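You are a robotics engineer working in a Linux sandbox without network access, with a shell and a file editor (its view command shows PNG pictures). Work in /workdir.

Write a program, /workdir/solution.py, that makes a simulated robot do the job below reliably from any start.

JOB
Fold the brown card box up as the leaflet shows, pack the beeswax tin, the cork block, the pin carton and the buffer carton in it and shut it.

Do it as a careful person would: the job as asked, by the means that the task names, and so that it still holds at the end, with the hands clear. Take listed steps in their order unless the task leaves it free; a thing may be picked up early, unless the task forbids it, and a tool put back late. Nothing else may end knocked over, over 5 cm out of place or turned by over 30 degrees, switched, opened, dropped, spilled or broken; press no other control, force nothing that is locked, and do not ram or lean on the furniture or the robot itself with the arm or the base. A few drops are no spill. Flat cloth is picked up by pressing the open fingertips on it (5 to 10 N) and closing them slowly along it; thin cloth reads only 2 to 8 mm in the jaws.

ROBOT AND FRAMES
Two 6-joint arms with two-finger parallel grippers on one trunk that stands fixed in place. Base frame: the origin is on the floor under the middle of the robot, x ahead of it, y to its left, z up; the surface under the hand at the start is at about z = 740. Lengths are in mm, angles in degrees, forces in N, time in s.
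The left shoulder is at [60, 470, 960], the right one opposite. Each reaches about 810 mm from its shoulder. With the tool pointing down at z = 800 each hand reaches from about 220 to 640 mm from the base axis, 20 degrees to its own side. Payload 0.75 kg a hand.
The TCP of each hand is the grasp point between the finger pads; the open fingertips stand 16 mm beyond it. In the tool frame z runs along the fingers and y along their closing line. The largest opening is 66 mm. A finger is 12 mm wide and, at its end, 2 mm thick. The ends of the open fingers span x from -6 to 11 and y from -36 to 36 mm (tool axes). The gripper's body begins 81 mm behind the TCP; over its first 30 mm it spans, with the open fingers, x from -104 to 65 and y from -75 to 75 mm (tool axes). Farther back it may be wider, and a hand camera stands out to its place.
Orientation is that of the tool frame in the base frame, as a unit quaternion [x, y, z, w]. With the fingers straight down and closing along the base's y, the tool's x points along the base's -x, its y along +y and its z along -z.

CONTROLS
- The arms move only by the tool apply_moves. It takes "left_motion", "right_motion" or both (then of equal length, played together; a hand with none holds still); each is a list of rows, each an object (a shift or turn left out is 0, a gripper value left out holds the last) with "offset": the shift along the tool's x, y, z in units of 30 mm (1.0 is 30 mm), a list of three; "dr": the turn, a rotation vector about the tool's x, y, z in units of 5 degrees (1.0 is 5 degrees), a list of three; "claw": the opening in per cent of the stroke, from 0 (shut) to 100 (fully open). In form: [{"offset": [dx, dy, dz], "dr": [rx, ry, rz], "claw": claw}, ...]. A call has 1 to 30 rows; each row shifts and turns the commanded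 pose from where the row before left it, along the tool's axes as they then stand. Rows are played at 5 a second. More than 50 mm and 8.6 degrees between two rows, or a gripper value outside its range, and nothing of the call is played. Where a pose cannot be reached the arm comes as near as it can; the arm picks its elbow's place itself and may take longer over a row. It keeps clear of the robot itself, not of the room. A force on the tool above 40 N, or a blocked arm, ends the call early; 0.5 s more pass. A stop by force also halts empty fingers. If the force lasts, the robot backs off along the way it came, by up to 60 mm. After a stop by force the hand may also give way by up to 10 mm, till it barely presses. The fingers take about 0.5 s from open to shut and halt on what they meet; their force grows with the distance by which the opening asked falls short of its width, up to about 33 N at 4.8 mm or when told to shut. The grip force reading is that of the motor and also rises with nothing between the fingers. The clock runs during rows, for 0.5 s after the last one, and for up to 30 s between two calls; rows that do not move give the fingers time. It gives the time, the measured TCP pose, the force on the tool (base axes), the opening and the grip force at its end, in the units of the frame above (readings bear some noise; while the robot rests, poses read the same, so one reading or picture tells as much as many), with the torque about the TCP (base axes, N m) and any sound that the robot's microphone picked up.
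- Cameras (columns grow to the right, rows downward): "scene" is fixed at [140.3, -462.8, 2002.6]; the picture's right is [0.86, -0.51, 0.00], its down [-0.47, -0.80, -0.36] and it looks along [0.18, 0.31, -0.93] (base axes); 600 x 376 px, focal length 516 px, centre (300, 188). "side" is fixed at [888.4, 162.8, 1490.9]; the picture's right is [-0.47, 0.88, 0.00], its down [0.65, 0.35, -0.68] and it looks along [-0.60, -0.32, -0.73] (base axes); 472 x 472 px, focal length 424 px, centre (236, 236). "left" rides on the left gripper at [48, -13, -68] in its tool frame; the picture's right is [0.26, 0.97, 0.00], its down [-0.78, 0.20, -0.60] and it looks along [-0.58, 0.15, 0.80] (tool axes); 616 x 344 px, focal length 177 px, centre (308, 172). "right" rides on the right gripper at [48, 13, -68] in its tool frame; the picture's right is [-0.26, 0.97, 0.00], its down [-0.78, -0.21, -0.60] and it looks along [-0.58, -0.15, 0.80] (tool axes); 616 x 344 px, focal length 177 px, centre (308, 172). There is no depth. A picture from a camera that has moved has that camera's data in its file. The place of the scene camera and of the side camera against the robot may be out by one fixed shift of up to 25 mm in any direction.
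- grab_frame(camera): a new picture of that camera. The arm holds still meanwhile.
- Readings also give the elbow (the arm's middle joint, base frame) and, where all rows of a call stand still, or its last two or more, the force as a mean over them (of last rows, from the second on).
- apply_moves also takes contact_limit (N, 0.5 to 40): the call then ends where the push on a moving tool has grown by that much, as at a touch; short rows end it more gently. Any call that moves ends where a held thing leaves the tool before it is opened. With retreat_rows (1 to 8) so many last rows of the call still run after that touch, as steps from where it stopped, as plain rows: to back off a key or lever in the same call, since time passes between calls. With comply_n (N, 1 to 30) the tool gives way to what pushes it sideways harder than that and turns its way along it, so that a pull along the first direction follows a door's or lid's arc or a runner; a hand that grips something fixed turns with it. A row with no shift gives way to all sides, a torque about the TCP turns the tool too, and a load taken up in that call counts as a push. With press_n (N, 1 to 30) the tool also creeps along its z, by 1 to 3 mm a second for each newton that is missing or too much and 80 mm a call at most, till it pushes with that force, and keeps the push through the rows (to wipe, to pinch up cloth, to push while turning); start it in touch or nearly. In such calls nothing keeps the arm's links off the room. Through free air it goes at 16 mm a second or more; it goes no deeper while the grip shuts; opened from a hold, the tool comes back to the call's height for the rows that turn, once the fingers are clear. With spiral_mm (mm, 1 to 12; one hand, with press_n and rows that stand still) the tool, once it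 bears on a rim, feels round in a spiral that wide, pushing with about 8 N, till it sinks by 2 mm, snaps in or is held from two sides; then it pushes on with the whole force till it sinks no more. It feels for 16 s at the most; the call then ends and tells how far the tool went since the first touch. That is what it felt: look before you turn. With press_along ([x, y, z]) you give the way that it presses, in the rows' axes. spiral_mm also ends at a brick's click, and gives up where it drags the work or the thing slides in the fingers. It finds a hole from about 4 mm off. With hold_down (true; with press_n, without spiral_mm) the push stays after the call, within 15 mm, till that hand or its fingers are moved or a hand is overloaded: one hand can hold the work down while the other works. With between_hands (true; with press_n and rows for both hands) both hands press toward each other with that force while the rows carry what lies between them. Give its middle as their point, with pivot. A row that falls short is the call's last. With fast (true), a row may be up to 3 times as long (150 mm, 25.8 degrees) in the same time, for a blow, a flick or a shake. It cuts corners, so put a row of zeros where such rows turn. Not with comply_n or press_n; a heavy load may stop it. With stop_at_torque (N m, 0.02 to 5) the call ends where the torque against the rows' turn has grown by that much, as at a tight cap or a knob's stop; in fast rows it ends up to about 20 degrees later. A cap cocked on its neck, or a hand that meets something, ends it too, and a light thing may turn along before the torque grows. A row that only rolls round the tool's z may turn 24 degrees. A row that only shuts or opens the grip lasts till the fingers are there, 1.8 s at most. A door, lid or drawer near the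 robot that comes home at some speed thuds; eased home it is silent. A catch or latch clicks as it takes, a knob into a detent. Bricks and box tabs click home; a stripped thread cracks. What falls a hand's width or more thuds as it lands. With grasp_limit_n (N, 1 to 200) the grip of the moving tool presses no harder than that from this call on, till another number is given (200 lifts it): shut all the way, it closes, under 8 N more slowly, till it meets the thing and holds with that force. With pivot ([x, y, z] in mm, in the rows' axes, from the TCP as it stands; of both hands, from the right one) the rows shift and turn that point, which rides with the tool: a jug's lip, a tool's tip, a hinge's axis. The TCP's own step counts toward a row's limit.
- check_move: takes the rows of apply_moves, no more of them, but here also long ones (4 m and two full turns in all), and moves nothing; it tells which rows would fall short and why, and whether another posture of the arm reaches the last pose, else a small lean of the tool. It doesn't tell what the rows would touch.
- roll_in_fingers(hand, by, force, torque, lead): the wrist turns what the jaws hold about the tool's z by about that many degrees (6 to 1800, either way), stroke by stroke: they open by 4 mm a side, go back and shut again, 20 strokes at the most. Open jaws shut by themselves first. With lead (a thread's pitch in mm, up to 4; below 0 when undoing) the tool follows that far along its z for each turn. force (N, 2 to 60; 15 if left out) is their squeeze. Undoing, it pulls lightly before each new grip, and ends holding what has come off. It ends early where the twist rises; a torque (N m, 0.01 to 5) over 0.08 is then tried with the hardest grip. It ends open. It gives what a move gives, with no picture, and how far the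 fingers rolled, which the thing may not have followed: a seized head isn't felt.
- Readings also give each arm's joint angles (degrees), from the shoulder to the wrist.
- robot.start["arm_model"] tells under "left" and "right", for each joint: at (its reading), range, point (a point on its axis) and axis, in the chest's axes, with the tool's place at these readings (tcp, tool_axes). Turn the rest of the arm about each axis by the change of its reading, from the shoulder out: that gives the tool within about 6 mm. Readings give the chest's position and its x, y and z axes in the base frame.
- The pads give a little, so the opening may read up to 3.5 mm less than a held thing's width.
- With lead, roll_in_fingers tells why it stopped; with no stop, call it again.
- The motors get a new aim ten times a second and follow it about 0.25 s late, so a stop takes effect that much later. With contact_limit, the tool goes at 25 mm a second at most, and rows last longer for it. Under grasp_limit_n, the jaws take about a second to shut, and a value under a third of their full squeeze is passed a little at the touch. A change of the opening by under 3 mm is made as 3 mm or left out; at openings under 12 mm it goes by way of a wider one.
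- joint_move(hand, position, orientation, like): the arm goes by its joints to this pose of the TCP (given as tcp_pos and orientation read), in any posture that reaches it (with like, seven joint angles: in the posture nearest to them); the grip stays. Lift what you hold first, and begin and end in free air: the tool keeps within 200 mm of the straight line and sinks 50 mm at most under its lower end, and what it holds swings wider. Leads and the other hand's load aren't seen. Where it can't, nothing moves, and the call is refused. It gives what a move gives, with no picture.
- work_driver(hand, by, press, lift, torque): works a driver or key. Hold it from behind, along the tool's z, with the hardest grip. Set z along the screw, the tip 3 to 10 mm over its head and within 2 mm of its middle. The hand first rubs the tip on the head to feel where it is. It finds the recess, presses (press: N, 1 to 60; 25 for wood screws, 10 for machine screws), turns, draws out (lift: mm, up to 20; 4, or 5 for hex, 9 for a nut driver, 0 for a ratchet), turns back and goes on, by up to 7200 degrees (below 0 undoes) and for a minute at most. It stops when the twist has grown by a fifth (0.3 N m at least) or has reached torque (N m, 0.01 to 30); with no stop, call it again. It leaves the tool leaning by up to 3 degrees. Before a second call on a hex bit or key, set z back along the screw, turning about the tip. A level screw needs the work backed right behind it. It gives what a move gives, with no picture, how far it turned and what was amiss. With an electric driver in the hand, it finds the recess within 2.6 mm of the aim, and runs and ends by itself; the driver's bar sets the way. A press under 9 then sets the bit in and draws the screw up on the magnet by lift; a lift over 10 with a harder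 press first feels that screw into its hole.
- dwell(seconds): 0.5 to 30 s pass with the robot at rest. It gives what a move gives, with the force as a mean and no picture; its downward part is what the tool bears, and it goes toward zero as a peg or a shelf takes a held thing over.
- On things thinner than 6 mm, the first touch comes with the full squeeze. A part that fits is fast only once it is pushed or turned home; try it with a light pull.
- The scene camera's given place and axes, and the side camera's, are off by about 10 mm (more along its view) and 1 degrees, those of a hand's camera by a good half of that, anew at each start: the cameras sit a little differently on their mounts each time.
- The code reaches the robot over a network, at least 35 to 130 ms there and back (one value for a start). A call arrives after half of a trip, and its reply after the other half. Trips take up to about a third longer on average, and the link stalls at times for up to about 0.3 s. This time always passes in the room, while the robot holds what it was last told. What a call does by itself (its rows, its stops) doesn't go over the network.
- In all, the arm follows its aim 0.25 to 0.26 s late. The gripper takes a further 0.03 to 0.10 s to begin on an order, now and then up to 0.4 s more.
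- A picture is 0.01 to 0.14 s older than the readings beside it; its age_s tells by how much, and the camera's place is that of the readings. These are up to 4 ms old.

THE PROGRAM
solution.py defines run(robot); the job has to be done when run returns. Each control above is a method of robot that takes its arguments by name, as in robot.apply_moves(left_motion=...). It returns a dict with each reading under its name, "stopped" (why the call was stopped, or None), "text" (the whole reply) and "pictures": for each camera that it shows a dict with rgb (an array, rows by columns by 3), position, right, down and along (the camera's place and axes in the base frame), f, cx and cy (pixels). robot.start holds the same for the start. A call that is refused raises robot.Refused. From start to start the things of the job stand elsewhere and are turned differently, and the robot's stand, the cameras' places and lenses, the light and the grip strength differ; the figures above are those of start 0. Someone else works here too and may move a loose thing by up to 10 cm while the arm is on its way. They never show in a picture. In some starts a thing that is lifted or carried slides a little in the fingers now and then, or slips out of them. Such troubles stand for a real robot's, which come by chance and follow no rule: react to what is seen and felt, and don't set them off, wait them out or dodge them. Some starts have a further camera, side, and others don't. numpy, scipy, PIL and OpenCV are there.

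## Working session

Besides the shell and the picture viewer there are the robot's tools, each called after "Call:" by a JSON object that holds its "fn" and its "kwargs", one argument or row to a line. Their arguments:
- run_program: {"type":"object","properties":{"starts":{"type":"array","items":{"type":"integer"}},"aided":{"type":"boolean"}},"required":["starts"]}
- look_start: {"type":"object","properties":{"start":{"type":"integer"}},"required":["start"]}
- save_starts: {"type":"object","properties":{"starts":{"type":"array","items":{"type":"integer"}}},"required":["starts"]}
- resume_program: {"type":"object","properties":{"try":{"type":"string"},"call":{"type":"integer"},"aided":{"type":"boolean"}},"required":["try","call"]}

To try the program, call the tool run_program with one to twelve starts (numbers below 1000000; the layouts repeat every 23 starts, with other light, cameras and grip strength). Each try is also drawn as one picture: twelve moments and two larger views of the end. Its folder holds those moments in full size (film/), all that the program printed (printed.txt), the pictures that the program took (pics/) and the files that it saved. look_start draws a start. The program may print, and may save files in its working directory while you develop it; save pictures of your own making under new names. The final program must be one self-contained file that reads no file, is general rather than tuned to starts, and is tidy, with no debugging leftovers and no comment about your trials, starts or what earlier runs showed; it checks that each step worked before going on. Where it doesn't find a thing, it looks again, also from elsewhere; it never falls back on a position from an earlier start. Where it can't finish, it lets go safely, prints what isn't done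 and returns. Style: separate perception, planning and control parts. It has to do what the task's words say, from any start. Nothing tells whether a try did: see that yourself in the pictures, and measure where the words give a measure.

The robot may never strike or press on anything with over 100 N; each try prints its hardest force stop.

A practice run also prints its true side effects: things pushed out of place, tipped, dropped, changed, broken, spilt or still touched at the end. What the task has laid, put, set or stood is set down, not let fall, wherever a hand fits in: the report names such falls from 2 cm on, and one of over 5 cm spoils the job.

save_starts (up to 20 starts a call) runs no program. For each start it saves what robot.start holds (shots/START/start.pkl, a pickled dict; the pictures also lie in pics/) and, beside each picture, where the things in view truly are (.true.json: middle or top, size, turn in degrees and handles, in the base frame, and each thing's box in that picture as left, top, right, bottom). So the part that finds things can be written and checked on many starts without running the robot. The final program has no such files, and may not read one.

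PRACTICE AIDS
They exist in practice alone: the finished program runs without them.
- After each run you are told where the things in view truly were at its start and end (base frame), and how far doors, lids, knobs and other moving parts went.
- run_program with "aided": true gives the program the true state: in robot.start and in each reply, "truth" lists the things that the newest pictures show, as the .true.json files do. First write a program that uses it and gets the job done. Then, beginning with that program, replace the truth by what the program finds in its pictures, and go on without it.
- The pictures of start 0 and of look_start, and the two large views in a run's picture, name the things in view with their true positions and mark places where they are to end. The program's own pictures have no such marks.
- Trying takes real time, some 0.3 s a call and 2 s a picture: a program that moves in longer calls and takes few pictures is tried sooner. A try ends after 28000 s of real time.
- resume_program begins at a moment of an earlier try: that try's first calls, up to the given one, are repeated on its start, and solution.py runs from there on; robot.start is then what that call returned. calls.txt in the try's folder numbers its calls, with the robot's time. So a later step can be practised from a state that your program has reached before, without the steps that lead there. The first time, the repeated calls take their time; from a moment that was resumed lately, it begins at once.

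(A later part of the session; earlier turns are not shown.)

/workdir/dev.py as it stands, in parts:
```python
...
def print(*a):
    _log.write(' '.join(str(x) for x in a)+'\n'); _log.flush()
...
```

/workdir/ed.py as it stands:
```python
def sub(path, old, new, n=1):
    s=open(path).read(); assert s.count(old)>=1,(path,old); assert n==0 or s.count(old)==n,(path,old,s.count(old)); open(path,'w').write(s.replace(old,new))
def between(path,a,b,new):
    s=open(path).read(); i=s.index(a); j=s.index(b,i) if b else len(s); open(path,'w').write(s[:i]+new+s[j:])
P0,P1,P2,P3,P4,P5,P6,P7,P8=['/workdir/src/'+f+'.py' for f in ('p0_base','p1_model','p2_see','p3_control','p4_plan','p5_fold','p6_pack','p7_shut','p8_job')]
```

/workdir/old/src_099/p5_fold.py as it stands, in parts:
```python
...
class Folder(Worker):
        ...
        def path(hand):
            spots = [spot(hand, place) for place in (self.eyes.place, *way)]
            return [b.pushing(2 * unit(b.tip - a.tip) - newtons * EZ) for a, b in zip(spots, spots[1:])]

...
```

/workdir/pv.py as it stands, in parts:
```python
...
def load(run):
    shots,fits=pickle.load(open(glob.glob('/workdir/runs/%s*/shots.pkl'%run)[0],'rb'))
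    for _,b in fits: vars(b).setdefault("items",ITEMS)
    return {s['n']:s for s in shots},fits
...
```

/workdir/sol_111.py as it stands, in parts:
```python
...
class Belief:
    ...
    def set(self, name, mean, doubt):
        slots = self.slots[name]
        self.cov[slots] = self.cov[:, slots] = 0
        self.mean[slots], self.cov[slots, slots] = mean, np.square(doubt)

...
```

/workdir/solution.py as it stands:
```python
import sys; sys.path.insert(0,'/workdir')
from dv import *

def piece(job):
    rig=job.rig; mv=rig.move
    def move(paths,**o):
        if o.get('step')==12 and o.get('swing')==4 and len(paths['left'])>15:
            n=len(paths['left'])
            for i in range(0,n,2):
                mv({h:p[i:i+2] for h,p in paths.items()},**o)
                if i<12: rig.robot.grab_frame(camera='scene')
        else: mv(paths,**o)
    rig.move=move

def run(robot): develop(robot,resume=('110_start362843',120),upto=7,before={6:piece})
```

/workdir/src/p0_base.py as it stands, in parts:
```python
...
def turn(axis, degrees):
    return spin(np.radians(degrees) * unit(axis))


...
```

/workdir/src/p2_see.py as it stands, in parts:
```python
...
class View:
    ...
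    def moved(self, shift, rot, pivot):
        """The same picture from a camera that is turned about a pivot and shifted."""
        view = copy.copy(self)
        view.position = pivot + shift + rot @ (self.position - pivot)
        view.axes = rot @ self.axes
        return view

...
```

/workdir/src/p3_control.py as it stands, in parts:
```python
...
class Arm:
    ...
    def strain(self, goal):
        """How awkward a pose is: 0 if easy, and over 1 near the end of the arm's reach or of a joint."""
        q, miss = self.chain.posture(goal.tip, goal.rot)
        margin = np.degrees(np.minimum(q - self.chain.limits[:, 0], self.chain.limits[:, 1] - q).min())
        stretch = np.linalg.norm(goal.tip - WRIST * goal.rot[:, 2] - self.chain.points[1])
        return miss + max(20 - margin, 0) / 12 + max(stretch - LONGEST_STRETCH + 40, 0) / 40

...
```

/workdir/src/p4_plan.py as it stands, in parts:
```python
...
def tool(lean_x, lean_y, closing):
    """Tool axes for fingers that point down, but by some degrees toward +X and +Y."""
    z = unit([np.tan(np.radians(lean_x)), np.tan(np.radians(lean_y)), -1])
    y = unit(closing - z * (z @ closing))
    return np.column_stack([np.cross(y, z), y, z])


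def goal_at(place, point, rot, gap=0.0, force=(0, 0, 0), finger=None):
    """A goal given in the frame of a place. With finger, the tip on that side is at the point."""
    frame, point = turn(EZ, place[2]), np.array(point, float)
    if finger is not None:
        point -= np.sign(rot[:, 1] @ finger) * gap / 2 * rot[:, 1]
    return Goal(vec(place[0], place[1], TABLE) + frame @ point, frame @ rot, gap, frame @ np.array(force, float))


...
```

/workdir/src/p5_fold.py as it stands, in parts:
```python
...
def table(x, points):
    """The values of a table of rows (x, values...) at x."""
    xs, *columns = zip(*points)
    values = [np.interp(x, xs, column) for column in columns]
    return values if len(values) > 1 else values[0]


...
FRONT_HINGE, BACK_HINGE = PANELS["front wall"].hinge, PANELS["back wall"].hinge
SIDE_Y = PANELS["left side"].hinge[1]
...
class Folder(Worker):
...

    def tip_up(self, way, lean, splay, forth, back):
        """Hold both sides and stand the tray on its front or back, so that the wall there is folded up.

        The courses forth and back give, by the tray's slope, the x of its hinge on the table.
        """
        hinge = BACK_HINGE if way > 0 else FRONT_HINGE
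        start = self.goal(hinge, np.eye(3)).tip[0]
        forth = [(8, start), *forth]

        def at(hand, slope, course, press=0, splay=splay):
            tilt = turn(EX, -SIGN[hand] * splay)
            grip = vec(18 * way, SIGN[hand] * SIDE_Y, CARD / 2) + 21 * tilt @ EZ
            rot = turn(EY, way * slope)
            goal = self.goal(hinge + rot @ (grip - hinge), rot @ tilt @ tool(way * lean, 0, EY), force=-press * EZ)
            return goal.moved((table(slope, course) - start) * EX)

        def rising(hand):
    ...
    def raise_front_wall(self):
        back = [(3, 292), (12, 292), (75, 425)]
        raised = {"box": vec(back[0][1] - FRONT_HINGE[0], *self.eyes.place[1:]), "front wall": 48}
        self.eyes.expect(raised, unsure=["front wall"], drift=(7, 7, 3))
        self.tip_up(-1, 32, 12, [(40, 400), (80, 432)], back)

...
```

```bash
cd /workdir && python3 - <<'E'
import sys,pickle; sys.path.insert(0,'src')
from p8_job import *
np.set_printoptions(precision=1,suppress=True,linewidth=200)
S=pickle.load(open('shots/0/start.pkl','rb'))
arms={h:Arm(h,S) for h in HANDS}
def at(place,hand,slope,course,lean=32,splay=12,way=-1):
    hinge=FRONT_HINGE; start=goal_at(place,hinge,np.eye(3)).tip[0]
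    tilt=turn(EX,-SIGN[hand]*splay); grip=vec(18*way,SIGN[hand]*SIDE_Y,CARD/2)+21*tilt@EZ; rot=turn(EY,way*slope)
    g=goal_at(place,hinge+rot@(grip-hinge),rot@tilt@tool(way*lean,0,EY))
    return g.moved((table(slope,course(start))-start)*EX)
for place in [(330,-40,0),(330,-110,0),(330,30,0),(330,-80,-6),(330,30,6),(346,-110,0)]:
    for back in (0,12):
        c=lambda s:[(0,s),(5,s-back),(8,s-back),(40,400),(80,432)]
        print(place,back,*[h[0]+str(np.array([arms[h].strain(at(vec(*place),h,a,c)) for a in (0,5,10,15,20,30,40,60,91)])) for h in HANDS])
E
```

```text
(330, -40, 0) 0 l[0. 0. 0. 0. 0. 0. 0. 0. 0.] r[0.  0.  0.  0.  0.  0.  0.  0.  0.2]
(330, -40, 0) 12 l[0. 0. 0. 0. 0. 0. 0. 0. 0.] r[0.  0.  0.  0.  0.  0.  0.  0.  0.2]
(330, -110, 0) 0 l[1.2 0.6 0.3 0.2 0.1 0.  0.  0.  0. ] r[0.  0.  0.  0.  0.  0.  0.  0.  1.2]
(330, -110, 0) 12 l[1.2 0.4 0.1 0.1 0.  0.  0.  0.  0. ] r[0.  0.  0.  0.  0.  0.  0.  0.  1.2]
(330, 30, 0) 0 l[0.  0.  0.  0.  0.  0.  0.  0.  0.1] r[0. 0. 0. 0. 0. 0. 0. 0. 0.]
(330, 30, 0) 12 l[0.  0.  0.  0.  0.  0.  0.  0.  0.1] r[0. 0. 0. 0. 0. 0. 0. 0. 0.]
(330, -80, -6) 0 l[1.1 0.4 0.1 0.  0.  0.  0.  0.  0. ] r[0.  0.  0.  0.  0.  0.  0.  0.  0.4]
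(330, -80, -6) 12 l[1.1 0.2 0.  0.  0.  0.  0.  0.  0. ] r[0.  0.  0.  0.  0.  0.  0.  0.  0.4]
(330, 30, 6) 0 l[0. 0. 0. 0. 0. 0. 0. 0. 0.] r[0.1 0.  0.  0.  0.  0.  0.  0.  0. ]
(330, 30, 6) 12 l[0. 0. 0. 0. 0. 0. 0. 0. 0.] r[0.1 0.  0.  0.  0.  0.  0.  0.  0. ]
(346, -110, 0) 0 l[1.8 1.1 0.6 0.5 0.4 0.1 0.  0.  0. ] r[0.  0.  0.  0.  0.  0.  0.  0.  1.2]
(346, -110, 0) 12 l[1.8 0.7 0.3 0.2 0.2 0.  0.  0.  0. ] r[0.  0.  0.  0.  0.  0.  0.  0.  1.2]
```

```bash
cd /workdir && sed -n 79,124p src/p1_model.py; grep -n "def box\|Box(" src/p*.py; sed -n '/^def best_fit/,/^def /p' src/p2_see.py; sed -n '/^def fit_edges/,/^def /p' src/p2_see.py
```

```text
def beyond(name):
    """A panel and all that hang on it."""
    return [name] + [n for child, panel in PANELS.items() if panel.parent == name for n in beyond(child)]


def panel_frames(angles):
    """Turn and shift that carry each panel from the flat blank to its folded place."""
    frames = {"": (np.eye(3), np.zeros(3))}
    for name, panel in PANELS.items():
        rot, shift = frames[panel.parent]
        fold = turn(panel.axis, angles.get(name, 0.0))
        frames[name] = rot @ fold, shift + rot @ (panel.hinge - fold @ panel.hinge)
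    return frames


@dataclass
class Box:
    """Where the box is and how far each crease is folded. The root panel lies on the table."""
    origin: np.ndarray
    heading: float
    angles: dict = field(default_factory=lambda: dict.fromkeys(CREASES, 0.0))
    root: str = "base"

    @property
    def rot(self):
        return turn(EZ, self.heading)

    def frames(self):
        frames = panel_frames(self.angles)
        rot = self.rot @ frames[self.root][0].T
        shift = self.origin - rot @ frames[self.root][1]
        return {name: (rot @ frames[name][0], rot @ frames[name][1] + shift) for name in PANELS}


# ----------------------------------------------------------------------------
# The goods and the arms
# ----------------------------------------------------------------------------

BOARD = 9.0         # thickness of the boards that the goods lie on
TIP = 16.0          # fingertips beyond the TCP
STROKE = 66.0       # largest opening
JOINTS = [0, 1, 3, 4, 5, 6]
BODY = np.array([(x, s * y, z) for x, y, z in ((37, 77, -87), (-37, 77, -87), (65, 25, -86), (-105, 22, -103))
                 for s in (1, -1)])                 # the gripper's low corners, from between the fingertips
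STAND_EDGE = vec(180, 0, 850)                       # the top front edge of the robot's stand

src/p2_see.py:213:def box_edges(box, view):
src/p2_see.py:452:    def box(self):
src/p2_see.py:454:        return Box(vec(x, y, TABLE), heading, {name: self[name][0] for name in CREASES}, self.root)
def best_fit(priors, shots, things, **options):
    return max((fit_edges(prior, shots, things, **options) for prior in priors), key=lambda fit: fit.worth)


def places_by_edges(belief, shots, thing, centre, half, steps):
def fit_edges(prior, shots, things, tries=400, reach=60):
    """The belief that is left when the edges of the things are fitted to the shots."""
    prior, rng = prior.shifted(), np.random.default_rng(0)
    for hand in HANDS:
        prior.set(hand + " slack", 0, SLACK_DOUBT)
    root = np.linalg.cholesky(prior.cov + 1e-6 * np.eye(len(prior.mean)))

    def match_at(units, reach):
        scenes = [shot.scene(prior.shifted(root @ units), things) for shot in shots]
        return Match([(view, replace(edges, motion=edges.motion @ root)) for view, edges in scenes], reach)

    fits, none = [], np.zeros(len(root))
    for units in match_at(none, reach).search(none, (7, 4.5, 3, 2, 1.2), tries, rng):
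        for near, sigmas in ((16, (3, 2, 1.2)), (8, (1.5, 1.0))):
            units = match_at(units, near).search(units, sigmas, 1, rng)[0]
        match = match_at(units, 4)
        fits.append(Fit(prior.shifted(root @ units), match.worth() - 0.5 * units @ units, match))
    best = max(fits, key=lambda fit: fit.worth)
    best.belief.cov = root @ np.linalg.solve(best.match.known() + np.eye(len(root)), root.T)
    return best


def best_fit(priors, shots, things, **options):
```

```bash
cd /workdir && python3 - <<'E'
from ed import *
sub(P5,'''    def tip_up(self, way, lean, splay, forth, back):
        """Hold both sides and stand the tray on its front or back, so that the wall there is folded up.

        The courses forth and back give, by the tray's slope, the x of its hinge on the table.
        """''','''    def tip_up(self, way, lean, splay, forth, back, retreat=0):
        """Hold both sides and stand the tray on its front or back, so that the wall there is folded up.

        The courses forth and back give, by the tray's slope, the x of its hinge on the table. A retreat
        at the start frees the lid's edge from whatever it may lie against.
        """''')
sub(P5,'''        forth = [(8, start), *forth]
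''','''        forth = [(0, start), (4, start - retreat), (10 if retreat else 8, start - retreat), *forth]
''')
sub(P5,'''[(40, 400), (80, 432)], back)''','''[(40, 400), (80, 432)], back, retreat=14)''')
sub(P5,"(10 if retreat else 8, start - retreat)","(8, start - retreat)")
E
grep -n "retreat" src/p5_fold.py; cat > piece.txt <<'E'

def piece(job):
    rig=job.rig; mv=rig.move
    def move(paths,**o):
        if o.get('step')==12 and o.get('swing')==4 and len(paths['left'])>15:
            n=len(paths['left'])
            for i in range(0,10,2): mv({h:p[i:i+2] for h,p in paths.items()},**o)
            mv({h:p[10:] for h,p in paths.items()},**o)
        else: mv(paths,**o)
    rig.move=move
E
./R "resume=('117_start18280',119),upto=7,before={6:piece}" "$(cat piece.txt)"
```

```text
218:    def tip_up(self, way, lean, splay, forth, back, retreat=0):
221:        The courses forth and back give, by the tray's slope, the x of its hinge on the table. A retreat
226:        forth = [(0, start), (4, start - retreat), (8, start - retreat), *forth]
254:        self.tip_up(-1, 32, 12, [(40, 400), (80, 432)], back, retreat=14)
```

Call:
{"fn": "resume_program", "kwargs": {
  "try": "117_start18280",
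  "call": 119,
  "aided": true
}}

```text
start 18280: the program ran to its end; ended at 403 s after 21 calls; force stops 0; side effects: none; picture: runs/120_start18280/film.png
truly, at the start (base frame, mm): brown card box middle [319.0, -54.0, 741.0], turned -85.0 degrees; beeswax tin middle [325.0, 183.0, 758.0], turned 134.0 degrees; brown card box inside top [321.0, -54.0, 743.0], turned -85.0 degrees; cork block middle [385.0, 240.0, 758.0], turned 142.0 degrees; pin carton middle [312.0, -390.0, 758.0], turned 54.0 degrees; buffer carton middle [384.0, -433.0, 758.0], turned 65.0 degrees; brown card box left side middle [308.0, 74.0, 741.0], turned to 0.0 degrees (shut 90.0, open 0.0); brown card box left front ear middle [223.0, 67.0, 741.0], turned to -0.0 degrees (shut 90.0, open 0.0); brown card box front wall middle [236.0, -61.0, 741.0], turned to -0.0 degrees (shut 90.0, open 0.0); brown card box right back ear middle [412.0, -174.0, 741.0], turned to 0.0 degrees (shut 90.0, open 0.0); brown card box wall top middle [211.0, -63.0, 741.0], turned to -0.0 degrees (shut 90.0, open 0.0); brown card box right side middle [330.0, -182.0, 741.0], turned to 0.0 degrees (shut 90.0, open 0.0); brown card box left back ear middle [391.0, 80.0, 741.0], turned to 0.0 degrees (shut 90.0, open 0.0); brown card box inner wall middle [187.0, -65.0, 741.0], turned to -0.0 degrees (shut 90.0, open 0.0); spare goods board middle [354.0, -415.0, 744.0], turned 59.0 degrees; brown card box back wall middle [402.0, -47.0, 741.0], turned to -0.0 degrees (shut 90.0, open 0.0)
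truly, at the end (base frame, mm): brown card box middle [351.0, -36.0, 744.0], turned -85.0 degrees; beeswax tin middle [325.0, 183.0, 758.0], turned 134.0 degrees; brown card box inside top [352.0, -36.0, 746.0], turned -85.0 degrees; cork block middle [385.0, 240.0, 758.0], turned 142.0 degrees; pin carton middle [312.0, -390.0, 758.0], turned 54.0 degrees; buffer carton middle [384.0, -433.0, 758.0], turned 65.0 degrees; brown card box right side middle [359.0, -142.0, 766.0], turned to 90.4 degrees (shut 90.0, open 0.0); brown card box left side middle [340.0, 70.0, 766.0], turned to 88.5 degrees (shut 90.0, open 0.0); brown card box left back ear middle [421.0, 84.0, 769.0], turned to -15.8 degrees (shut 90.0, open 0.0); brown card box right back ear middle [440.0, -146.0, 769.0], turned to -25.7 degrees (shut 90.0, open 0.0); brown card box right front ear middle [297.0, -121.0, 763.0], turned to 87.4 degrees (shut 90.0, open 0.0); brown card box left front ear middle [283.0, 38.0, 764.0], turned to 87.3 degrees (shut 90.0, open 0.0); finish goods board middle [360.0, 216.0, 744.0], turned 134.0 degrees; brown card box left lid wing middle [503.0, 95.0, 757.0], turned to 0.0 degrees (shut 90.0, open 0.0); brown card box inner wall middle [243.0, -46.0, 795.0], turned to 1.3 degrees (shut 90.0, open 0.0); brown card box right lid wing middle [524.0, -139.0, 757.0], turned to 0.3 degrees (shut 90.0, open 0.0)
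truly, parts that move: brown card box left side turns from 90 (shut) to 0 (open) degrees: 0 at the start, 0 to 90.7 on the way, 88.5 at the end; brown card box left front ear turns from 90 (shut) to 0 (open) degrees: -0 at the start, -0 to 89.5 on the way, 87.3 at the end; brown card box front wall turns from 90 (shut) to 0 (open) degrees: -0 at the start, -0 to 89.7 on the way, 50.5 at the end; brown card box right back ear turns from 90 (shut) to 0 (open) degrees: 0 at the start, -25.8 to 0 on the way, -25.7 at the end; brown card box wall top turns from 90 (shut) to 0 (open) degrees: -0 at the start, -0 to 4.3 on the way, 1.3 at the end; brown card box right side turns from 90 (shut) to 0 (open) degrees: 0 at the start, 0 to 90.4 on the way, 90.4 at the end; brown card box left back ear turns from 90 (shut) to 0 (open) degrees: 0 at the start, -15.8 to 0 on the way, -15.8 at the end; brown card box inner wall turns from 90 (shut) to 0 (open) degrees: -0 at the start, -0 to 2.5 on the way, 1.3 at the end
```

```bash
cd /workdir && grep -v 'pic ' runs/120_start18280/log.txt | cut -c1-220 | sed 's/ e([^)]*)//g'
```

```text
== 6 fold the front wall up @ 119 t=331 real=0 
#120 approach:37 L(-17.6,110.6,106.1) P(2,-3,-1) w35.0 R(-18.2,-109.7,105.7) P(3,2,-1) w36.1  | box=338,-38,5 LS=85 RS=86 LFE=87 RFE=87 LBE=-16 RBE=-26 beeswax=325,183,758/y134 cork=385,
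  gl 140 0.59 410 base (341,-42,4) off(2.8,-4.0,-1.1) LS=86(+1) RS=87(+1) LFE=87(-0) RFE=87(-0) LBE=-17(-1) RBE=-26(-0) 
#123 pinch:50 L(-18.1,110.4,56.8) P(-1,1,-1) w35.0 R(-17.9,-110.5,57.2) P(-1,-1,-2) w36.1  |  
#124 pinch:51 L(-18.1,110.3,21.7) P(2,-4,-1) w35.0 R(-19.2,-111.2,21.2) P(2,2,-2) w36.1  |  
#125 take_hold:55 L(-17.3,109.5,21.5) P(2,-3,-3) w1.9 R(-18.5,-111.2,20.7) P(2,2,-5) w1.9  | box=339,-39,5 LS=78 RS=78 
#126 tip_up:241 L(-29.5,110.3,32.3) P(-3,4,1) w1.9 R(-30.2,-110.6,31.0) P(-3,-3,2) w1.9  | box=330,-38,5/t9 FW=5 WT=2 
#127 tip_up:241 L(6.3,107.0,40.0) P(1,-1,2) w1.9 R(4.1,-113.5,38.4) P(-1,0,0) w1.9  | box=367,-39,5/t19 FW=13 WT=4 
#128 tip_up:241 L(39.3,104.1,45.3) P(-1,1,2) w1.9 R(37.4,-116.5,43.7) P(-1,-1,-1) w1.9  | box=395,-40,5/t28 FW=22 
#129 tip_up:241 L(73.8,100.9,50.0) P(-1,1,2) w1.9 R(71.6,-119.7,48.6) P(-1,-2,-1) w1.9  | box=425,-40,5/t38 FW=31 IW=2 
#130 tip_up:241 L(78.3,101.9,52.1) P(-2,4,-0) w1.9 R(77.4,-118.8,50.9) P(-3,-3,1) w1.9  | box=424,-39,5/t47 FW=41 
#131 tip_up:241 L(68.8,99.2,46.4) P(2,-2,-16) w1.9 R(67.5,-121.5,43.5) P(-2,-1,-13) w1.9  | box=367,-44,4/t89 LFE=90 RFE=90 FW=90 WT=1 
#132 tip_up:243 L(49.4,101.1,46.5) P(-4,5,-4) w1.9 R(45.7,-119.6,43.8) P(-4,-3,-4) w1.9  | box=347,-44,3/t89 RS=76 
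#133 tip_up:244  | box=343,-44,3/t90 
#134 tip_up:245 L(-1.3,108.4,34.7) P(2,-4,-1) w1.9 R(-2.5,-112.3,33.5) P(4,2,-0) w1.9  | box=360,-38,5/t17 LFE=86 RFE=86 FW=51 
#135 tip_up:245 L(-6.1,109.2,24.3) P(3,-4,-0) w1.9 R(-7.4,-111.4,23.2) P(4,2,-1) w1.9  | box=350,-38,5/t3 RS=78 BW=2 
#136 tip_up:247 L(-5.8,105.8,24.7) P(2,-5,-0) w1.9 R(-7.0,-105.8,24.3) P(5,3,-2) w1.9  | box=351,-36,5/t2 LS=91 RS=90 LFE=88 
#137 let_go:65 L(-5.5,106.1,94.9) P(0,1,2) w29.6 R(-8.0,-106.2,93.2) P(-1,-1,2) w29.6  | box=351,-36,5/t3 LS=88 
#138 hover:119 L(29.4,138.4,176.1) P(-4,4,0) w63.8 R(9.3,-141.8,174.3) P(-3,-3,-0)  |  
  FIT 113 0.63 304 base (353,-40,4) off(1.9,-4.1,-0.8) LS=89(+1) RS=91(+1) LFE=85(-2) RFE=83(-4) LBE=-14(+2) RBE=-22(+3) FW=46(-5) BW=8(+6) 
== 7 bend the wall top @ 140 t=403 real=54 
```

```bash
cd /workdir && ./B && cp solution.py sol_121.py && diff sol_111.py sol_121.py; cat > fresh.py <<'E'
import sys,glob,random
used={int(p.split('start')[1]) for p in glob.glob('runs/*_start*')}|{700001+101*k for k in range(20)}|set(range(100))
out=[]
for L in map(int,sys.argv[1:]):
    while True:
        s=random.randrange(1000,1000000)
        if s%23==L and s not in used and s not in out: out.append(s); break
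print(out)
E
python3 fresh.py 18 6 1 10 15 18 7 14 20 21 3 8
```

```text
2205 /workdir/solution.py
1647c1647
<     def tip_up(self, way, lean, splay, forth, back):
---
>     def tip_up(self, way, lean, splay, forth, back, retreat=0):
1650c1650,1651
<         The courses forth and back give, by the tray's slope, the x of its hinge on the table.
---
>         The courses forth and back give, by the tray's slope, the x of its hinge on the table. A retreat
>         at the start frees the lid's edge from whatever it may lie against.
1654c1655
<         forth = [(8, start), *forth]
---
>         forth = [(0, start), (4, start - retreat), (8, start - retreat), *forth]
1682c1683
<         self.tip_up(-1, 32, 12, [(40, 400), (80, 432)], back)
---
>         self.tip_up(-1, 32, 12, [(40, 400), (80, 432)], back, retreat=14)
[596960, 634852, 900934, 349886, 225553, 104737, 854710, 149514, 549927, 754789, 244447, 396367]
```

Call:
{"fn": "run_program", "kwargs": {
  "starts": [596960,634852,900934,349886,225553,104737,854710,149514,549927,754789,244447,396367]
}}

```text
start 596960: the program ran to its end; ended at 1314 s after 492 calls; force stops 0; side effects: none; picture: runs/121_start596960/film.png
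truly, at the start (base frame, mm): brown card box middle [319.0, -54.0, 741.0], turned -85.0 degrees; beeswax tin middle [325.0, 183.0, 758.0], turned 134.0 degrees; brown card box inside top [321.0, -54.0, 743.0], turned -85.0 degrees; cork block middle [385.0, 240.0, 758.0], turned 142.0 degrees; pin carton middle [312.0, -390.0, 758.0], turned 54.0 degrees; buffer carton middle [384.0, -433.0, 758.0], turned 65.0 degrees; brown card box right side middle [330.0, -182.0, 741.0], turned to 0.0 degrees (shut 90.0, open 0.0); brown card box right back ear middle [412.0, -174.0, 741.0], turned to 0.0 degrees (shut 90.0, open 0.0); brown card box left side middle [308.0, 74.0, 741.0], turned to 0.0 degrees (shut 90.0, open 0.0); brown card box left front ear middle [223.0, 67.0, 741.0], turned to -0.0 degrees (shut 90.0, open 0.0); brown card box right front ear middle [245.0, -188.0, 741.0], turned to -0.0 degrees (shut 90.0, open 0.0); spare goods board middle [354.0, -415.0, 744.0], turned 59.0 degrees; brown card box right lid wing middle [492.0, -158.0, 741.0], turned to 0.0 degrees (shut 90.0, open 0.0); brown card box left back ear middle [391.0, 80.0, 741.0], turned to 0.0 degrees (shut 90.0, open 0.0); brown card box front wall middle [236.0, -61.0, 741.0], turned to -0.0 degrees (shut 90.0, open 0.0); brown card box wall top middle [211.0, -63.0, 741.0], turned to -0.0 degrees (shut 90.0, open 0.0)
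truly, at the end (base frame, mm): brown card box middle [375.0, -37.0, 741.0], turned -79.0 degrees; beeswax tin middle [363.0, 27.0, 752.0], turned 69.0 degrees; brown card box inside top [376.0, -37.0, 743.0], turned -79.0 degrees; cork block middle [359.0, -33.0, 752.0], turned 101.0 degrees; pin carton middle [412.0, -39.0, 752.0], turned 102.0 degrees; buffer carton middle [375.0, -101.0, 752.0], turned 102.0 degrees; brown card box right lid wing middle [398.0, -133.0, 769.0], turned to 101.6 degrees (shut 90.0, open 0.0); brown card box right side middle [395.0, -142.0, 763.0], turned to 89.1 degrees (shut 90.0, open 0.0); brown card box left lid wing middle [360.0, 62.0, 769.0], turned to 98.1 degrees (shut 90.0, open 0.0); brown card box left side middle [354.0, 68.0, 763.0], turned to 89.1 degrees (shut 90.0, open 0.0); brown card box left back ear middle [416.0, 55.0, 763.0], turned to 89.3 degrees (shut 90.0, open 0.0); brown card box right front ear middle [333.0, -127.0, 763.0], turned to 89.5 degrees (shut 90.0, open 0.0); brown card box right back ear middle [448.0, -107.0, 763.0], turned to 89.3 degrees (shut 90.0, open 0.0); brown card box lid middle [382.0, -36.0, 784.0], turned to 93.0 degrees (shut 90.0, open 0.0); brown card box left front ear middle [302.0, 30.0, 763.0], turned to 89.5 degrees (shut 90.0, open 0.0); brown card box wall top middle [317.0, -48.0, 785.0], turned to 80.8 degrees (shut 90.0, open 0.0)
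truly, parts that move: brown card box right side turns from 90 (shut) to 0 (open) degrees: 0 at the start, 0 to 148.4 on the way, 89.1 at the end; brown card box right back ear turns from 90 (shut) to 0 (open) degrees: 0 at the start, -36.4 to 144.4 on the way, 89.3 at the end; brown card box left side turns from 90 (shut) to 0 (open) degrees: 0 at the start, 0 to 150.9 on the way, 89.1 at the end; brown card box left front ear turns from 90 (shut) to 0 (open) degrees: -0 at the start, -46.4 to 146.3 on the way, 89.5 at the end; brown card box right front ear turns from 90 (shut) to 0 (open) degrees: -0 at the start, -36.5 to 145.2 on the way, 89.5 at the end; brown card box right lid wing turns from 90 (shut) to 0 (open) degrees: 0 at the start, 0 to 170.6 on the way, 101.6 at the end; brown card box left back ear turns from 90 (shut) to 0 (open) degrees: 0 at the start, -46.3 to 144 on the way, 89.3 at the end; brown card box front wall turns from 90 (shut) to 0 (open) degrees: -0 at the start, -0 to 91.2 on the way, 89.4 at the end
Done: find the blank
Done: calibrate
Done: fold the left side up
Done: fold the right side up
Done: fold the left front ear in
Done: fold the right front ear in
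Done: fold the front wall up
Done: bend the wall top
Done: roll the inner wall in
Done: fold the left back ear in
Done: fold the right back ear in
Done: fold the back wall up
Done: fold the left wing in
Done: fold the right wing in
Done: fold the flap
Done: pack the beeswax tin
Done: pack the cork block
Done: pack the pin carton
Done: pack the buffer carton
Done: shut the lid
The box is folded, packed and shut.

start 634852: the program ran to its end; ended at 1212 s after 457 calls; force stops 0; side effects: none; picture: runs/121_start634852/film.png
truly, at the start (base frame, mm): brown card box middle [269.0, -83.0, 741.0], turned -101.0 degrees; beeswax tin middle [417.0, 142.0, 758.0], turned -144.0 degrees; brown card box inside top [271.0, -83.0, 743.0], turned -101.0 degrees; cork block middle [368.0, 209.0, 758.0], turned -136.0 degrees; pin carton middle [347.0, -349.0, 758.0], turned -49.0 degrees; buffer carton middle [290.0, -409.0, 758.0], turned -38.0 degrees; spare goods board middle [314.0, -383.0, 744.0], turned -44.0 degrees; brown card box right lid wing middle [408.0, -229.0, 741.0], turned to 0.0 degrees (shut 90.0, open 0.0); brown card box right back ear middle [327.0, -224.0, 741.0], turned to 0.0 degrees (shut 90.0, open 0.0); brown card box left side middle [293.0, 43.0, 741.0], turned to 0.0 degrees (shut 90.0, open 0.0); brown card box left front ear middle [209.0, 58.0, 741.0], turned to -0.0 degrees (shut 90.0, open 0.0); brown card box left back ear middle [374.0, 27.0, 741.0], turned to 0.0 degrees (shut 90.0, open 0.0); brown card box right side middle [245.0, -209.0, 741.0], turned to 0.0 degrees (shut 90.0, open 0.0); brown card box front wall middle [187.0, -68.0, 741.0], turned to -0.0 degrees (shut 90.0, open 0.0); brown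 card box back wall middle [351.0, -99.0, 741.0], turned to -0.0 degrees (shut 90.0, open 0.0); brown card box wall top middle [163.0, -63.0, 741.0], turned to -0.0 degrees (shut 90.0, open 0.0)
truly, at the end (base frame, mm): brown card box middle [354.0, -82.0, 741.0], turned -91.0 degrees; beeswax tin middle [356.0, -15.0, 752.0], turned 168.0 degrees; brown card box inside top [355.0, -82.0, 743.0], turned -91.0 degrees; cork block middle [339.0, -72.0, 752.0], turned 86.0 degrees; pin carton middle [389.0, -91.0, 752.0], turned 88.0 degrees; buffer carton middle [339.0, -143.0, 752.0], turned 88.0 degrees; brown card box right lid wing middle [357.0, -182.0, 766.0], turned to 95.5 degrees (shut 90.0, open 0.0); brown card box right side middle [351.0, -188.0, 763.0], turned to 89.7 degrees (shut 90.0, open 0.0); brown card box left lid wing middle [361.0, 18.0, 766.0], turned to 98.7 degrees (shut 90.0, open 0.0); brown card box left side middle [356.0, 25.0, 763.0], turned to 89.7 degrees (shut 90.0, open 0.0); brown card box right back ear middle [410.0, -165.0, 763.0], turned to 89.3 degrees (shut 90.0, open 0.0); brown card box left back ear middle [414.0, -1.0, 763.0], turned to 89.3 degrees (shut 90.0, open 0.0); brown card box right front ear middle [294.0, -160.0, 763.0], turned to 89.5 degrees (shut 90.0, open 0.0); brown card box left front ear middle [297.0, -1.0, 763.0], turned to 89.5 degrees (shut 90.0, open 0.0); brown card box lid middle [361.0, -82.0, 782.0], turned to 95.4 degrees (shut 90.0, open 0.0); brown card box wall top middle [295.0, -81.0, 785.0], turned to 84.1 degrees (shut 90.0, open 0.0)
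truly, parts that move: brown card box right lid wing turns from 90 (shut) to 0 (open) degrees: 0 at the start, 0 to 160.2 on the way, 95.5 at the end; brown card box right back ear turns from 90 (shut) to 0 (open) degrees: 0 at the start, -47.1 to 147.6 on the way, 89.3 at the end; brown card box left side turns from 90 (shut) to 0 (open) degrees: 0 at the start, 0 to 149.2 on the way, 89.7 at the end; brown card box left front ear turns from 90 (shut) to 0 (open) degrees: -0 at the start, -39.7 to 145.2 on the way, 89.5 at the end; brown card box left back ear turns from 90 (shut) to 0 (open) degrees: 0 at the start, -39.6 to 144.8 on the way, 89.3 at the end; brown card box right side turns from 90 (shut) to 0 (open) degrees: 0 at the start, 0 to 151.1 on the way, 89.7 at the end; brown card box front wall turns from 90 (shut) to 0 (open) degrees: -0 at the start, -0 to 90.7 on the way, 89.3 at the end; brown card box back wall turns from 90 (shut) to 0 (open) degrees: -0 at the start, -1.1 to 91.8 on the way, 87.3 at the end
Done: find the blank
Done: calibrate
Done: fold the left side up
Done: fold the right side up
Done: fold the left front ear in
Done: fold the right front ear in
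Done: fold the front wall up
Done: bend the wall top
Done: roll the inner wall in
Done: fold the left back ear in
Done: fold the right back ear in
Done: fold the back wall up
Done: fold the left wing in
Done: fold the right wing in
Done: fold the flap
Done: pack the beeswax tin
Done: pack the cork block
Done: pack the pin carton
Done: pack the buffer carton
Done: shut the lid
The box is folded, packed and shut.

start 900934: the program ran to its end; ended at 1276 s after 471 calls; force stops 0; side effects: none; picture: runs/121_start900934/film.png
truly, at the start (base frame, mm): brown card box middle [257.0, -84.0, 741.0], turned -115.0 degrees; beeswax tin middle [462.0, 240.0, 758.0], turned -47.0 degrees; brown card box inside top [259.0, -85.0, 743.0], turned -115.0 degrees; cork block middle [402.0, 183.0, 758.0], turned -39.0 degrees; pin carton middle [452.0, -425.0, 758.0], turned -134.0 degrees; buffer carton middle [388.0, -373.0, 758.0], turned -123.0 degrees; brown card box left side middle [311.0, 32.0, 741.0], turned to 0.0 degrees (shut 90.0, open 0.0); brown card box left back ear middle [386.0, -2.0, 741.0], turned to 0.0 degrees (shut 90.0, open 0.0); spare goods board middle [415.0, -395.0, 744.0], turned -129.0 degrees; brown card box left front ear middle [233.0, 68.0, 741.0], turned to -0.0 degrees (shut 90.0, open 0.0); brown card box left lid wing middle [455.0, -46.0, 741.0], turned to 0.0 degrees (shut 90.0, open 0.0); brown card box right lid wing middle [357.0, -260.0, 741.0], turned to 0.0 degrees (shut 90.0, open 0.0); brown card box back wall middle [333.0, -119.0, 741.0], turned to -0.0 degrees (shut 90.0, open 0.0); finish goods board middle [427.0, 207.0, 744.0], turned -47.0 degrees; brown card box lid flap middle [471.0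, -182.0, 741.0], turned to 0.0 degrees (shut 90.0, open 0.0); brown card box front wall middle [182.0, -49.0, 741.0], turned to -0.0 degrees (shut 90.0, open 0.0)
truly, at the end (base frame, mm): brown card box middle [375.0, -57.0, 741.0], turned -82.0 degrees; beeswax tin middle [367.0, 8.0, 752.0], turned -99.0 degrees; brown card box inside top [376.0, -56.0, 743.0], turned -82.0 degrees; cork block middle [358.0, -55.0, 752.0], turned -82.0 degrees; pin carton middle [410.0, -61.0, 752.0], turned -81.0 degrees; buffer carton middle [370.0, -121.0, 752.0], turned -82.0 degrees; brown card box right lid wing middle [394.0, -155.0, 766.0], turned to 96.3 degrees (shut 90.0, open 0.0); brown card box right side middle [390.0, -162.0, 763.0], turned to 89.6 degrees (shut 90.0, open 0.0); brown card box left lid wing middle [365.0, 43.0, 766.0], turned to 97.7 degrees (shut 90.0, open 0.0); brown card box left side middle [359.0, 49.0, 763.0], turned to 89.6 degrees (shut 90.0, open 0.0); brown card box left back ear middle [421.0, 33.0, 763.0], turned to 89.3 degrees (shut 90.0, open 0.0); brown card box right front ear middle [328.0, -144.0, 763.0], turned to 89.5 degrees (shut 90.0, open 0.0); brown card box right back ear middle [444.0, -130.0, 763.0], turned to 89.3 degrees (shut 90.0, open 0.0); brown card box lid middle [382.0, -56.0, 782.0], turned to 95.2 degrees (shut 90.0, open 0.0); brown card box left front ear middle [306.0, 14.0, 763.0], turned to 89.5 degrees (shut 90.0, open 0.0); brown card box wall top middle [317.0, -65.0, 785.0], turned to 80.5 degrees (shut 90.0, open 0.0)
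truly, parts that move: brown card box left side turns from 90 (shut) to 0 (open) degrees: 0 at the start, 0 to 147.8 on the way, 89.6 at the end; brown card box left back ear turns from 90 (shut) to 0 (open) degrees: 0 at the start, -34 to 146.6 on the way, 89.3 at the end; brown card box left front ear turns from 90 (shut) to 0 (open) degrees: -0 at the start, -34 to 145.8 on the way, 89.5 at the end; brown card box left lid wing turns from 90 (shut) to 0 (open) degrees: 0 at the start, 0 to 164.2 on the way, 97.7 at the end; brown card box right lid wing turns from 90 (shut) to 0 (open) degrees: 0 at the start, 0 to 162 on the way, 96.3 at the end; brown card box back wall turns from 90 (shut) to 0 (open) degrees: -0 at the start, -0.3 to 92 on the way, 87.3 at the end; brown card box lid flap turns from 90 (shut) to 0 (open) degrees: 0 at the start, 0 to 111.6 on the way, 84.3 at the end; brown card box front wall turns from 90 (shut) to 0 (open) degrees: -0 at the start, -0 to 90.7 on the way, 89.4 at the end
Done: find the blank
Done: calibrate
Done: fold the left side up
Done: fold the right side up
Done: fold the left front ear in
Done: fold the right front ear in
Done: fold the front wall up
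Done: bend the wall top
Done: roll the inner wall in
Done: fold the left back ear in
Done: fold the right back ear in
Done: fold the back wall up
Done: fold the left wing in
Done: fold the right wing in
Done: fold the flap
Done: pack the beeswax tin
Done: pack the cork block
Done: pack the pin carton
Done: pack the buffer carton
Done: shut the lid
The box is folded, packed and shut.

start 349886: the program ran to its end; ended at 1216 s after 460 calls; force stops 0; side effects: none; picture: runs/121_start349886/film.png
truly, at the start (base frame, mm): brown card box middle [280.0, -70.0, 741.0], turned -64.0 degrees; beeswax tin middle [388.0, 239.0, 758.0], turned 116.0 degrees; brown card box inside top [281.0, -70.0, 743.0], turned -64.0 degrees; cork block middle [462.0, 276.0, 758.0], turned 124.0 degrees; pin carton middle [439.0, -334.0, 758.0], turned -77.0 degrees; buffer carton middle [360.0, -359.0, 758.0], turned -66.0 degrees; spare goods board middle [393.0, -348.0, 744.0], turned -72.0 degrees; brown card box right back ear middle [410.0, -149.0, 741.0], turned to 0.0 degrees (shut 90.0, open 0.0); brown card box right side middle [336.0, -186.0, 741.0], turned to 0.0 degrees (shut 90.0, open 0.0); brown card box left back ear middle [298.0, 81.0, 741.0], turned to 0.0 degrees (shut 90.0, open 0.0); brown card box left side middle [224.0, 45.0, 741.0], turned to 0.0 degrees (shut 90.0, open 0.0); brown card box right front ear middle [259.0, -223.0, 741.0], turned to -0.0 degrees (shut 90.0, open 0.0); brown card box left lid wing middle [376.0, 107.0, 741.0], turned to 0.0 degrees (shut 90.0, open 0.0); brown card box right lid wing middle [479.0, -105.0, 741.0], turned to 0.0 degrees (shut 90.0, open 0.0); brown card box back wall middle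 [355.0, -34.0, 741.0], turned to -0.0 degrees (shut 90.0, open 0.0); brown card box lid middle [425.0, 0.0, 741.0], turned to -0.0 degrees (shut 90.0, open 0.0)
truly, at the end (base frame, mm): brown card box middle [352.0, -23.0, 741.0], turned -92.0 degrees; beeswax tin middle [355.0, 41.0, 752.0], turned 29.0 degrees; brown card box inside top [354.0, -23.0, 743.0], turned -92.0 degrees; cork block middle [339.0, -17.0, 752.0], turned 87.0 degrees; pin carton middle [389.0, -32.0, 752.0], turned -92.0 degrees; buffer carton middle [339.0, -84.0, 752.0], turned 88.0 degrees; brown card box right lid wing middle [355.0, -124.0, 766.0], turned to 94.7 degrees (shut 90.0, open 0.0); brown card box right side middle [349.0, -130.0, 763.0], turned to 89.6 degrees (shut 90.0, open 0.0); brown card box left lid wing middle [360.0, 76.0, 766.0], turned to 100.0 degrees (shut 90.0, open 0.0); brown card box left side middle [355.0, 84.0, 763.0], turned to 89.6 degrees (shut 90.0, open 0.0); brown card box right back ear middle [408.0, -107.0, 763.0], turned to 89.4 degrees (shut 90.0, open 0.0); brown card box left back ear middle [413.0, 58.0, 763.0], turned to 89.3 degrees (shut 90.0, open 0.0); brown card box right front ear middle [292.0, -101.0, 763.0], turned to 89.5 degrees (shut 90.0, open 0.0); brown card box left front ear middle [296.0, 58.0, 763.0], turned to 89.5 degrees (shut 90.0, open 0.0); brown card box lid middle [359.0, -23.0, 782.0], turned to 95.4 degrees (shut 90.0, open 0.0); brown card box wall top middle [294.0, -21.0, 785.0], turned to 84.3 degrees (shut 90.0, open 0.0)
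truly, parts that move: brown card box right back ear turns from 90 (shut) to 0 (open) degrees: 0 at the start, -34.8 to 146.3 on the way, 89.4 at the end; brown card box right side turns from 90 (shut) to 0 (open) degrees: 0 at the start, 0 to 148 on the way, 89.6 at the end; brown card box left back ear turns from 90 (shut) to 0 (open) degrees: 0 at the start, -28.3 to 148.1 on the way, 89.3 at the end; brown card box left side turns from 90 (shut) to 0 (open) degrees: 0 at the start, 0 to 146.6 on the way, 89.6 at the end; brown card box right front ear turns from 90 (shut) to 0 (open) degrees: -0 at the start, -34.9 to 145.9 on the way, 89.5 at the end; brown card box left lid wing turns from 90 (shut) to 0 (open) degrees: 0 at the start, 0 to 168 on the way, 100 at the end; brown card box right lid wing turns from 90 (shut) to 0 (open) degrees: 0 at the start, 0 to 159.1 on the way, 94.7 at the end; brown card box back wall turns from 90 (shut) to 0 (open) degrees: -0 at the start, -0.3 to 91.8 on the way, 87.3 at the end
Done: find the blank
Done: calibrate
Done: fold the left side up
Done: fold the right side up
Done: fold the left front ear in
Done: fold the right front ear in
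Done: fold the front wall up
Done: bend the wall top
Done: roll the inner wall in
Done: fold the left back ear in
Done: fold the right back ear in
Done: fold the back wall up
Done: fold the left wing in
Done: fold the right wing in
Done: fold the flap
Done: pack the beeswax tin
Done: pack the cork block
Done: pack the pin carton
Done: pack the buffer carton
Done: shut the lid
The box is folded, packed and shut.

start 225553: the program ran to its end; ended at 1250 s after 479 calls; force stops 0; side effects: none; picture: runs/121_start225553/film.png
truly, at the start (base frame, mm): brown card box middle [314.0, -58.0, 741.0], turned -70.0 degrees; beeswax tin middle [442.0, 199.0, 758.0], turned -84.0 degrees; brown card box inside top [316.0, -58.0, 743.0], turned -70.0 degrees; cork block middle [359.0, 190.0, 758.0], turned -76.0 degrees; pin carton middle [425.0, -366.0, 758.0], turned -58.0 degrees; buffer carton middle [359.0, -416.0, 758.0], turned -47.0 degrees; brown card box left back ear middle [347.0, 90.0, 741.0], turned to 0.0 degrees (shut 90.0, open 0.0); brown card box back wall middle [392.0, -29.0, 741.0], turned to -0.0 degrees (shut 90.0, open 0.0); brown card box left side middle [270.0, 62.0, 741.0], turned to 0.0 degrees (shut 90.0, open 0.0); brown card box left lid wing middle [427.0, 109.0, 741.0], turned to 0.0 degrees (shut 90.0, open 0.0); brown card box lid middle [465.0, -2.0, 741.0], turned to -0.0 degrees (shut 90.0, open 0.0); brown card box left front ear middle [190.0, 32.0, 741.0], turned to -0.0 degrees (shut 90.0, open 0.0); finish goods board middle [394.0, 194.0, 744.0], turned -84.0 degrees; brown card box front wall middle [236.0, -87.0, 741.0], turned to -0.0 degrees (shut 90.0, open 0.0); brown card box right front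 ear middle [279.0, -208.0, 741.0], turned to -0.0 degrees (shut 90.0, open 0.0); spare goods board middle [387.0, -395.0, 744.0], turned -53.0 degrees
truly, at the end (base frame, mm): brown card box middle [346.0, -69.0, 741.0], turned -84.0 degrees; beeswax tin middle [339.0, -4.0, 752.0], turned -130.0 degrees; brown card box inside top [348.0, -69.0, 743.0], turned -84.0 degrees; cork block middle [332.0, -65.0, 752.0], turned -85.0 degrees; pin carton middle [382.0, -75.0, 752.0], turned 96.0 degrees; buffer carton middle [341.0, -134.0, 752.0], turned 98.0 degrees; brown card box right lid wing middle [362.0, -168.0, 766.0], turned to 99.0 degrees (shut 90.0, open 0.0); brown card box right side middle [358.0, -175.0, 763.0], turned to 89.6 degrees (shut 90.0, open 0.0); brown card box left lid wing middle [340.0, 31.0, 766.0], turned to 95.3 degrees (shut 90.0, open 0.0); brown card box left side middle [334.0, 37.0, 763.0], turned to 89.6 degrees (shut 90.0, open 0.0); brown card box left back ear middle [395.0, 19.0, 763.0], turned to 89.3 degrees (shut 90.0, open 0.0); brown card box right back ear middle [413.0, -145.0, 763.0], turned to 89.3 degrees (shut 90.0, open 0.0); brown card box right front ear middle [297.0, -155.0, 763.0], turned to 89.5 degrees (shut 90.0, open 0.0); brown card box left front ear middle [279.0, 3.0, 763.0], turned to 89.5 degrees (shut 90.0, open 0.0); brown card box lid middle [353.0, -69.0, 782.0], turned to 95.1 degrees (shut 90.0, open 0.0); brown card box wall top middle [288.0, -76.0, 785.0], turned to 85.5 degrees (shut 90.0, open 0.0)
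truly, parts that move: brown card box left back ear turns from 90 (shut) to 0 (open) degrees: 0 at the start, -30.1 to 147 on the way, 89.3 at the end; brown card box back wall turns from 90 (shut) to 0 (open) degrees: -0 at the start, -0.3 to 91.7 on the way, 87.3 at the end; brown card box left side turns from 90 (shut) to 0 (open) degrees: 0 at the start, 0 to 147 on the way, 89.6 at the end; brown card box left lid wing turns from 90 (shut) to 0 (open) degrees: 0 at the start, 0 to 159.6 on the way, 95.3 at the end; brown card box lid turns from 90 (shut) to 0 (open) degrees: -0 at the start, -0.8 to 95.1 on the way, 95.1 at the end; brown card box left front ear turns from 90 (shut) to 0 (open) degrees: -0 at the start, -30.1 to 146.5 on the way, 89.5 at the end; brown card box front wall turns from 90 (shut) to 0 (open) degrees: -0 at the start, -0 to 90.7 on the way, 89.3 at the end; brown card box right front ear turns from 90 (shut) to 0 (open) degrees: -0 at the start, -44.4 to 145.9 on the way, 89.5 at the end
Done: find the blank
Done: calibrate
Done: fold the left side up
Done: fold the right side up
Done: fold the left front ear in
Done: fold the right front ear in
Done: fold the front wall up
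Done: bend the wall top
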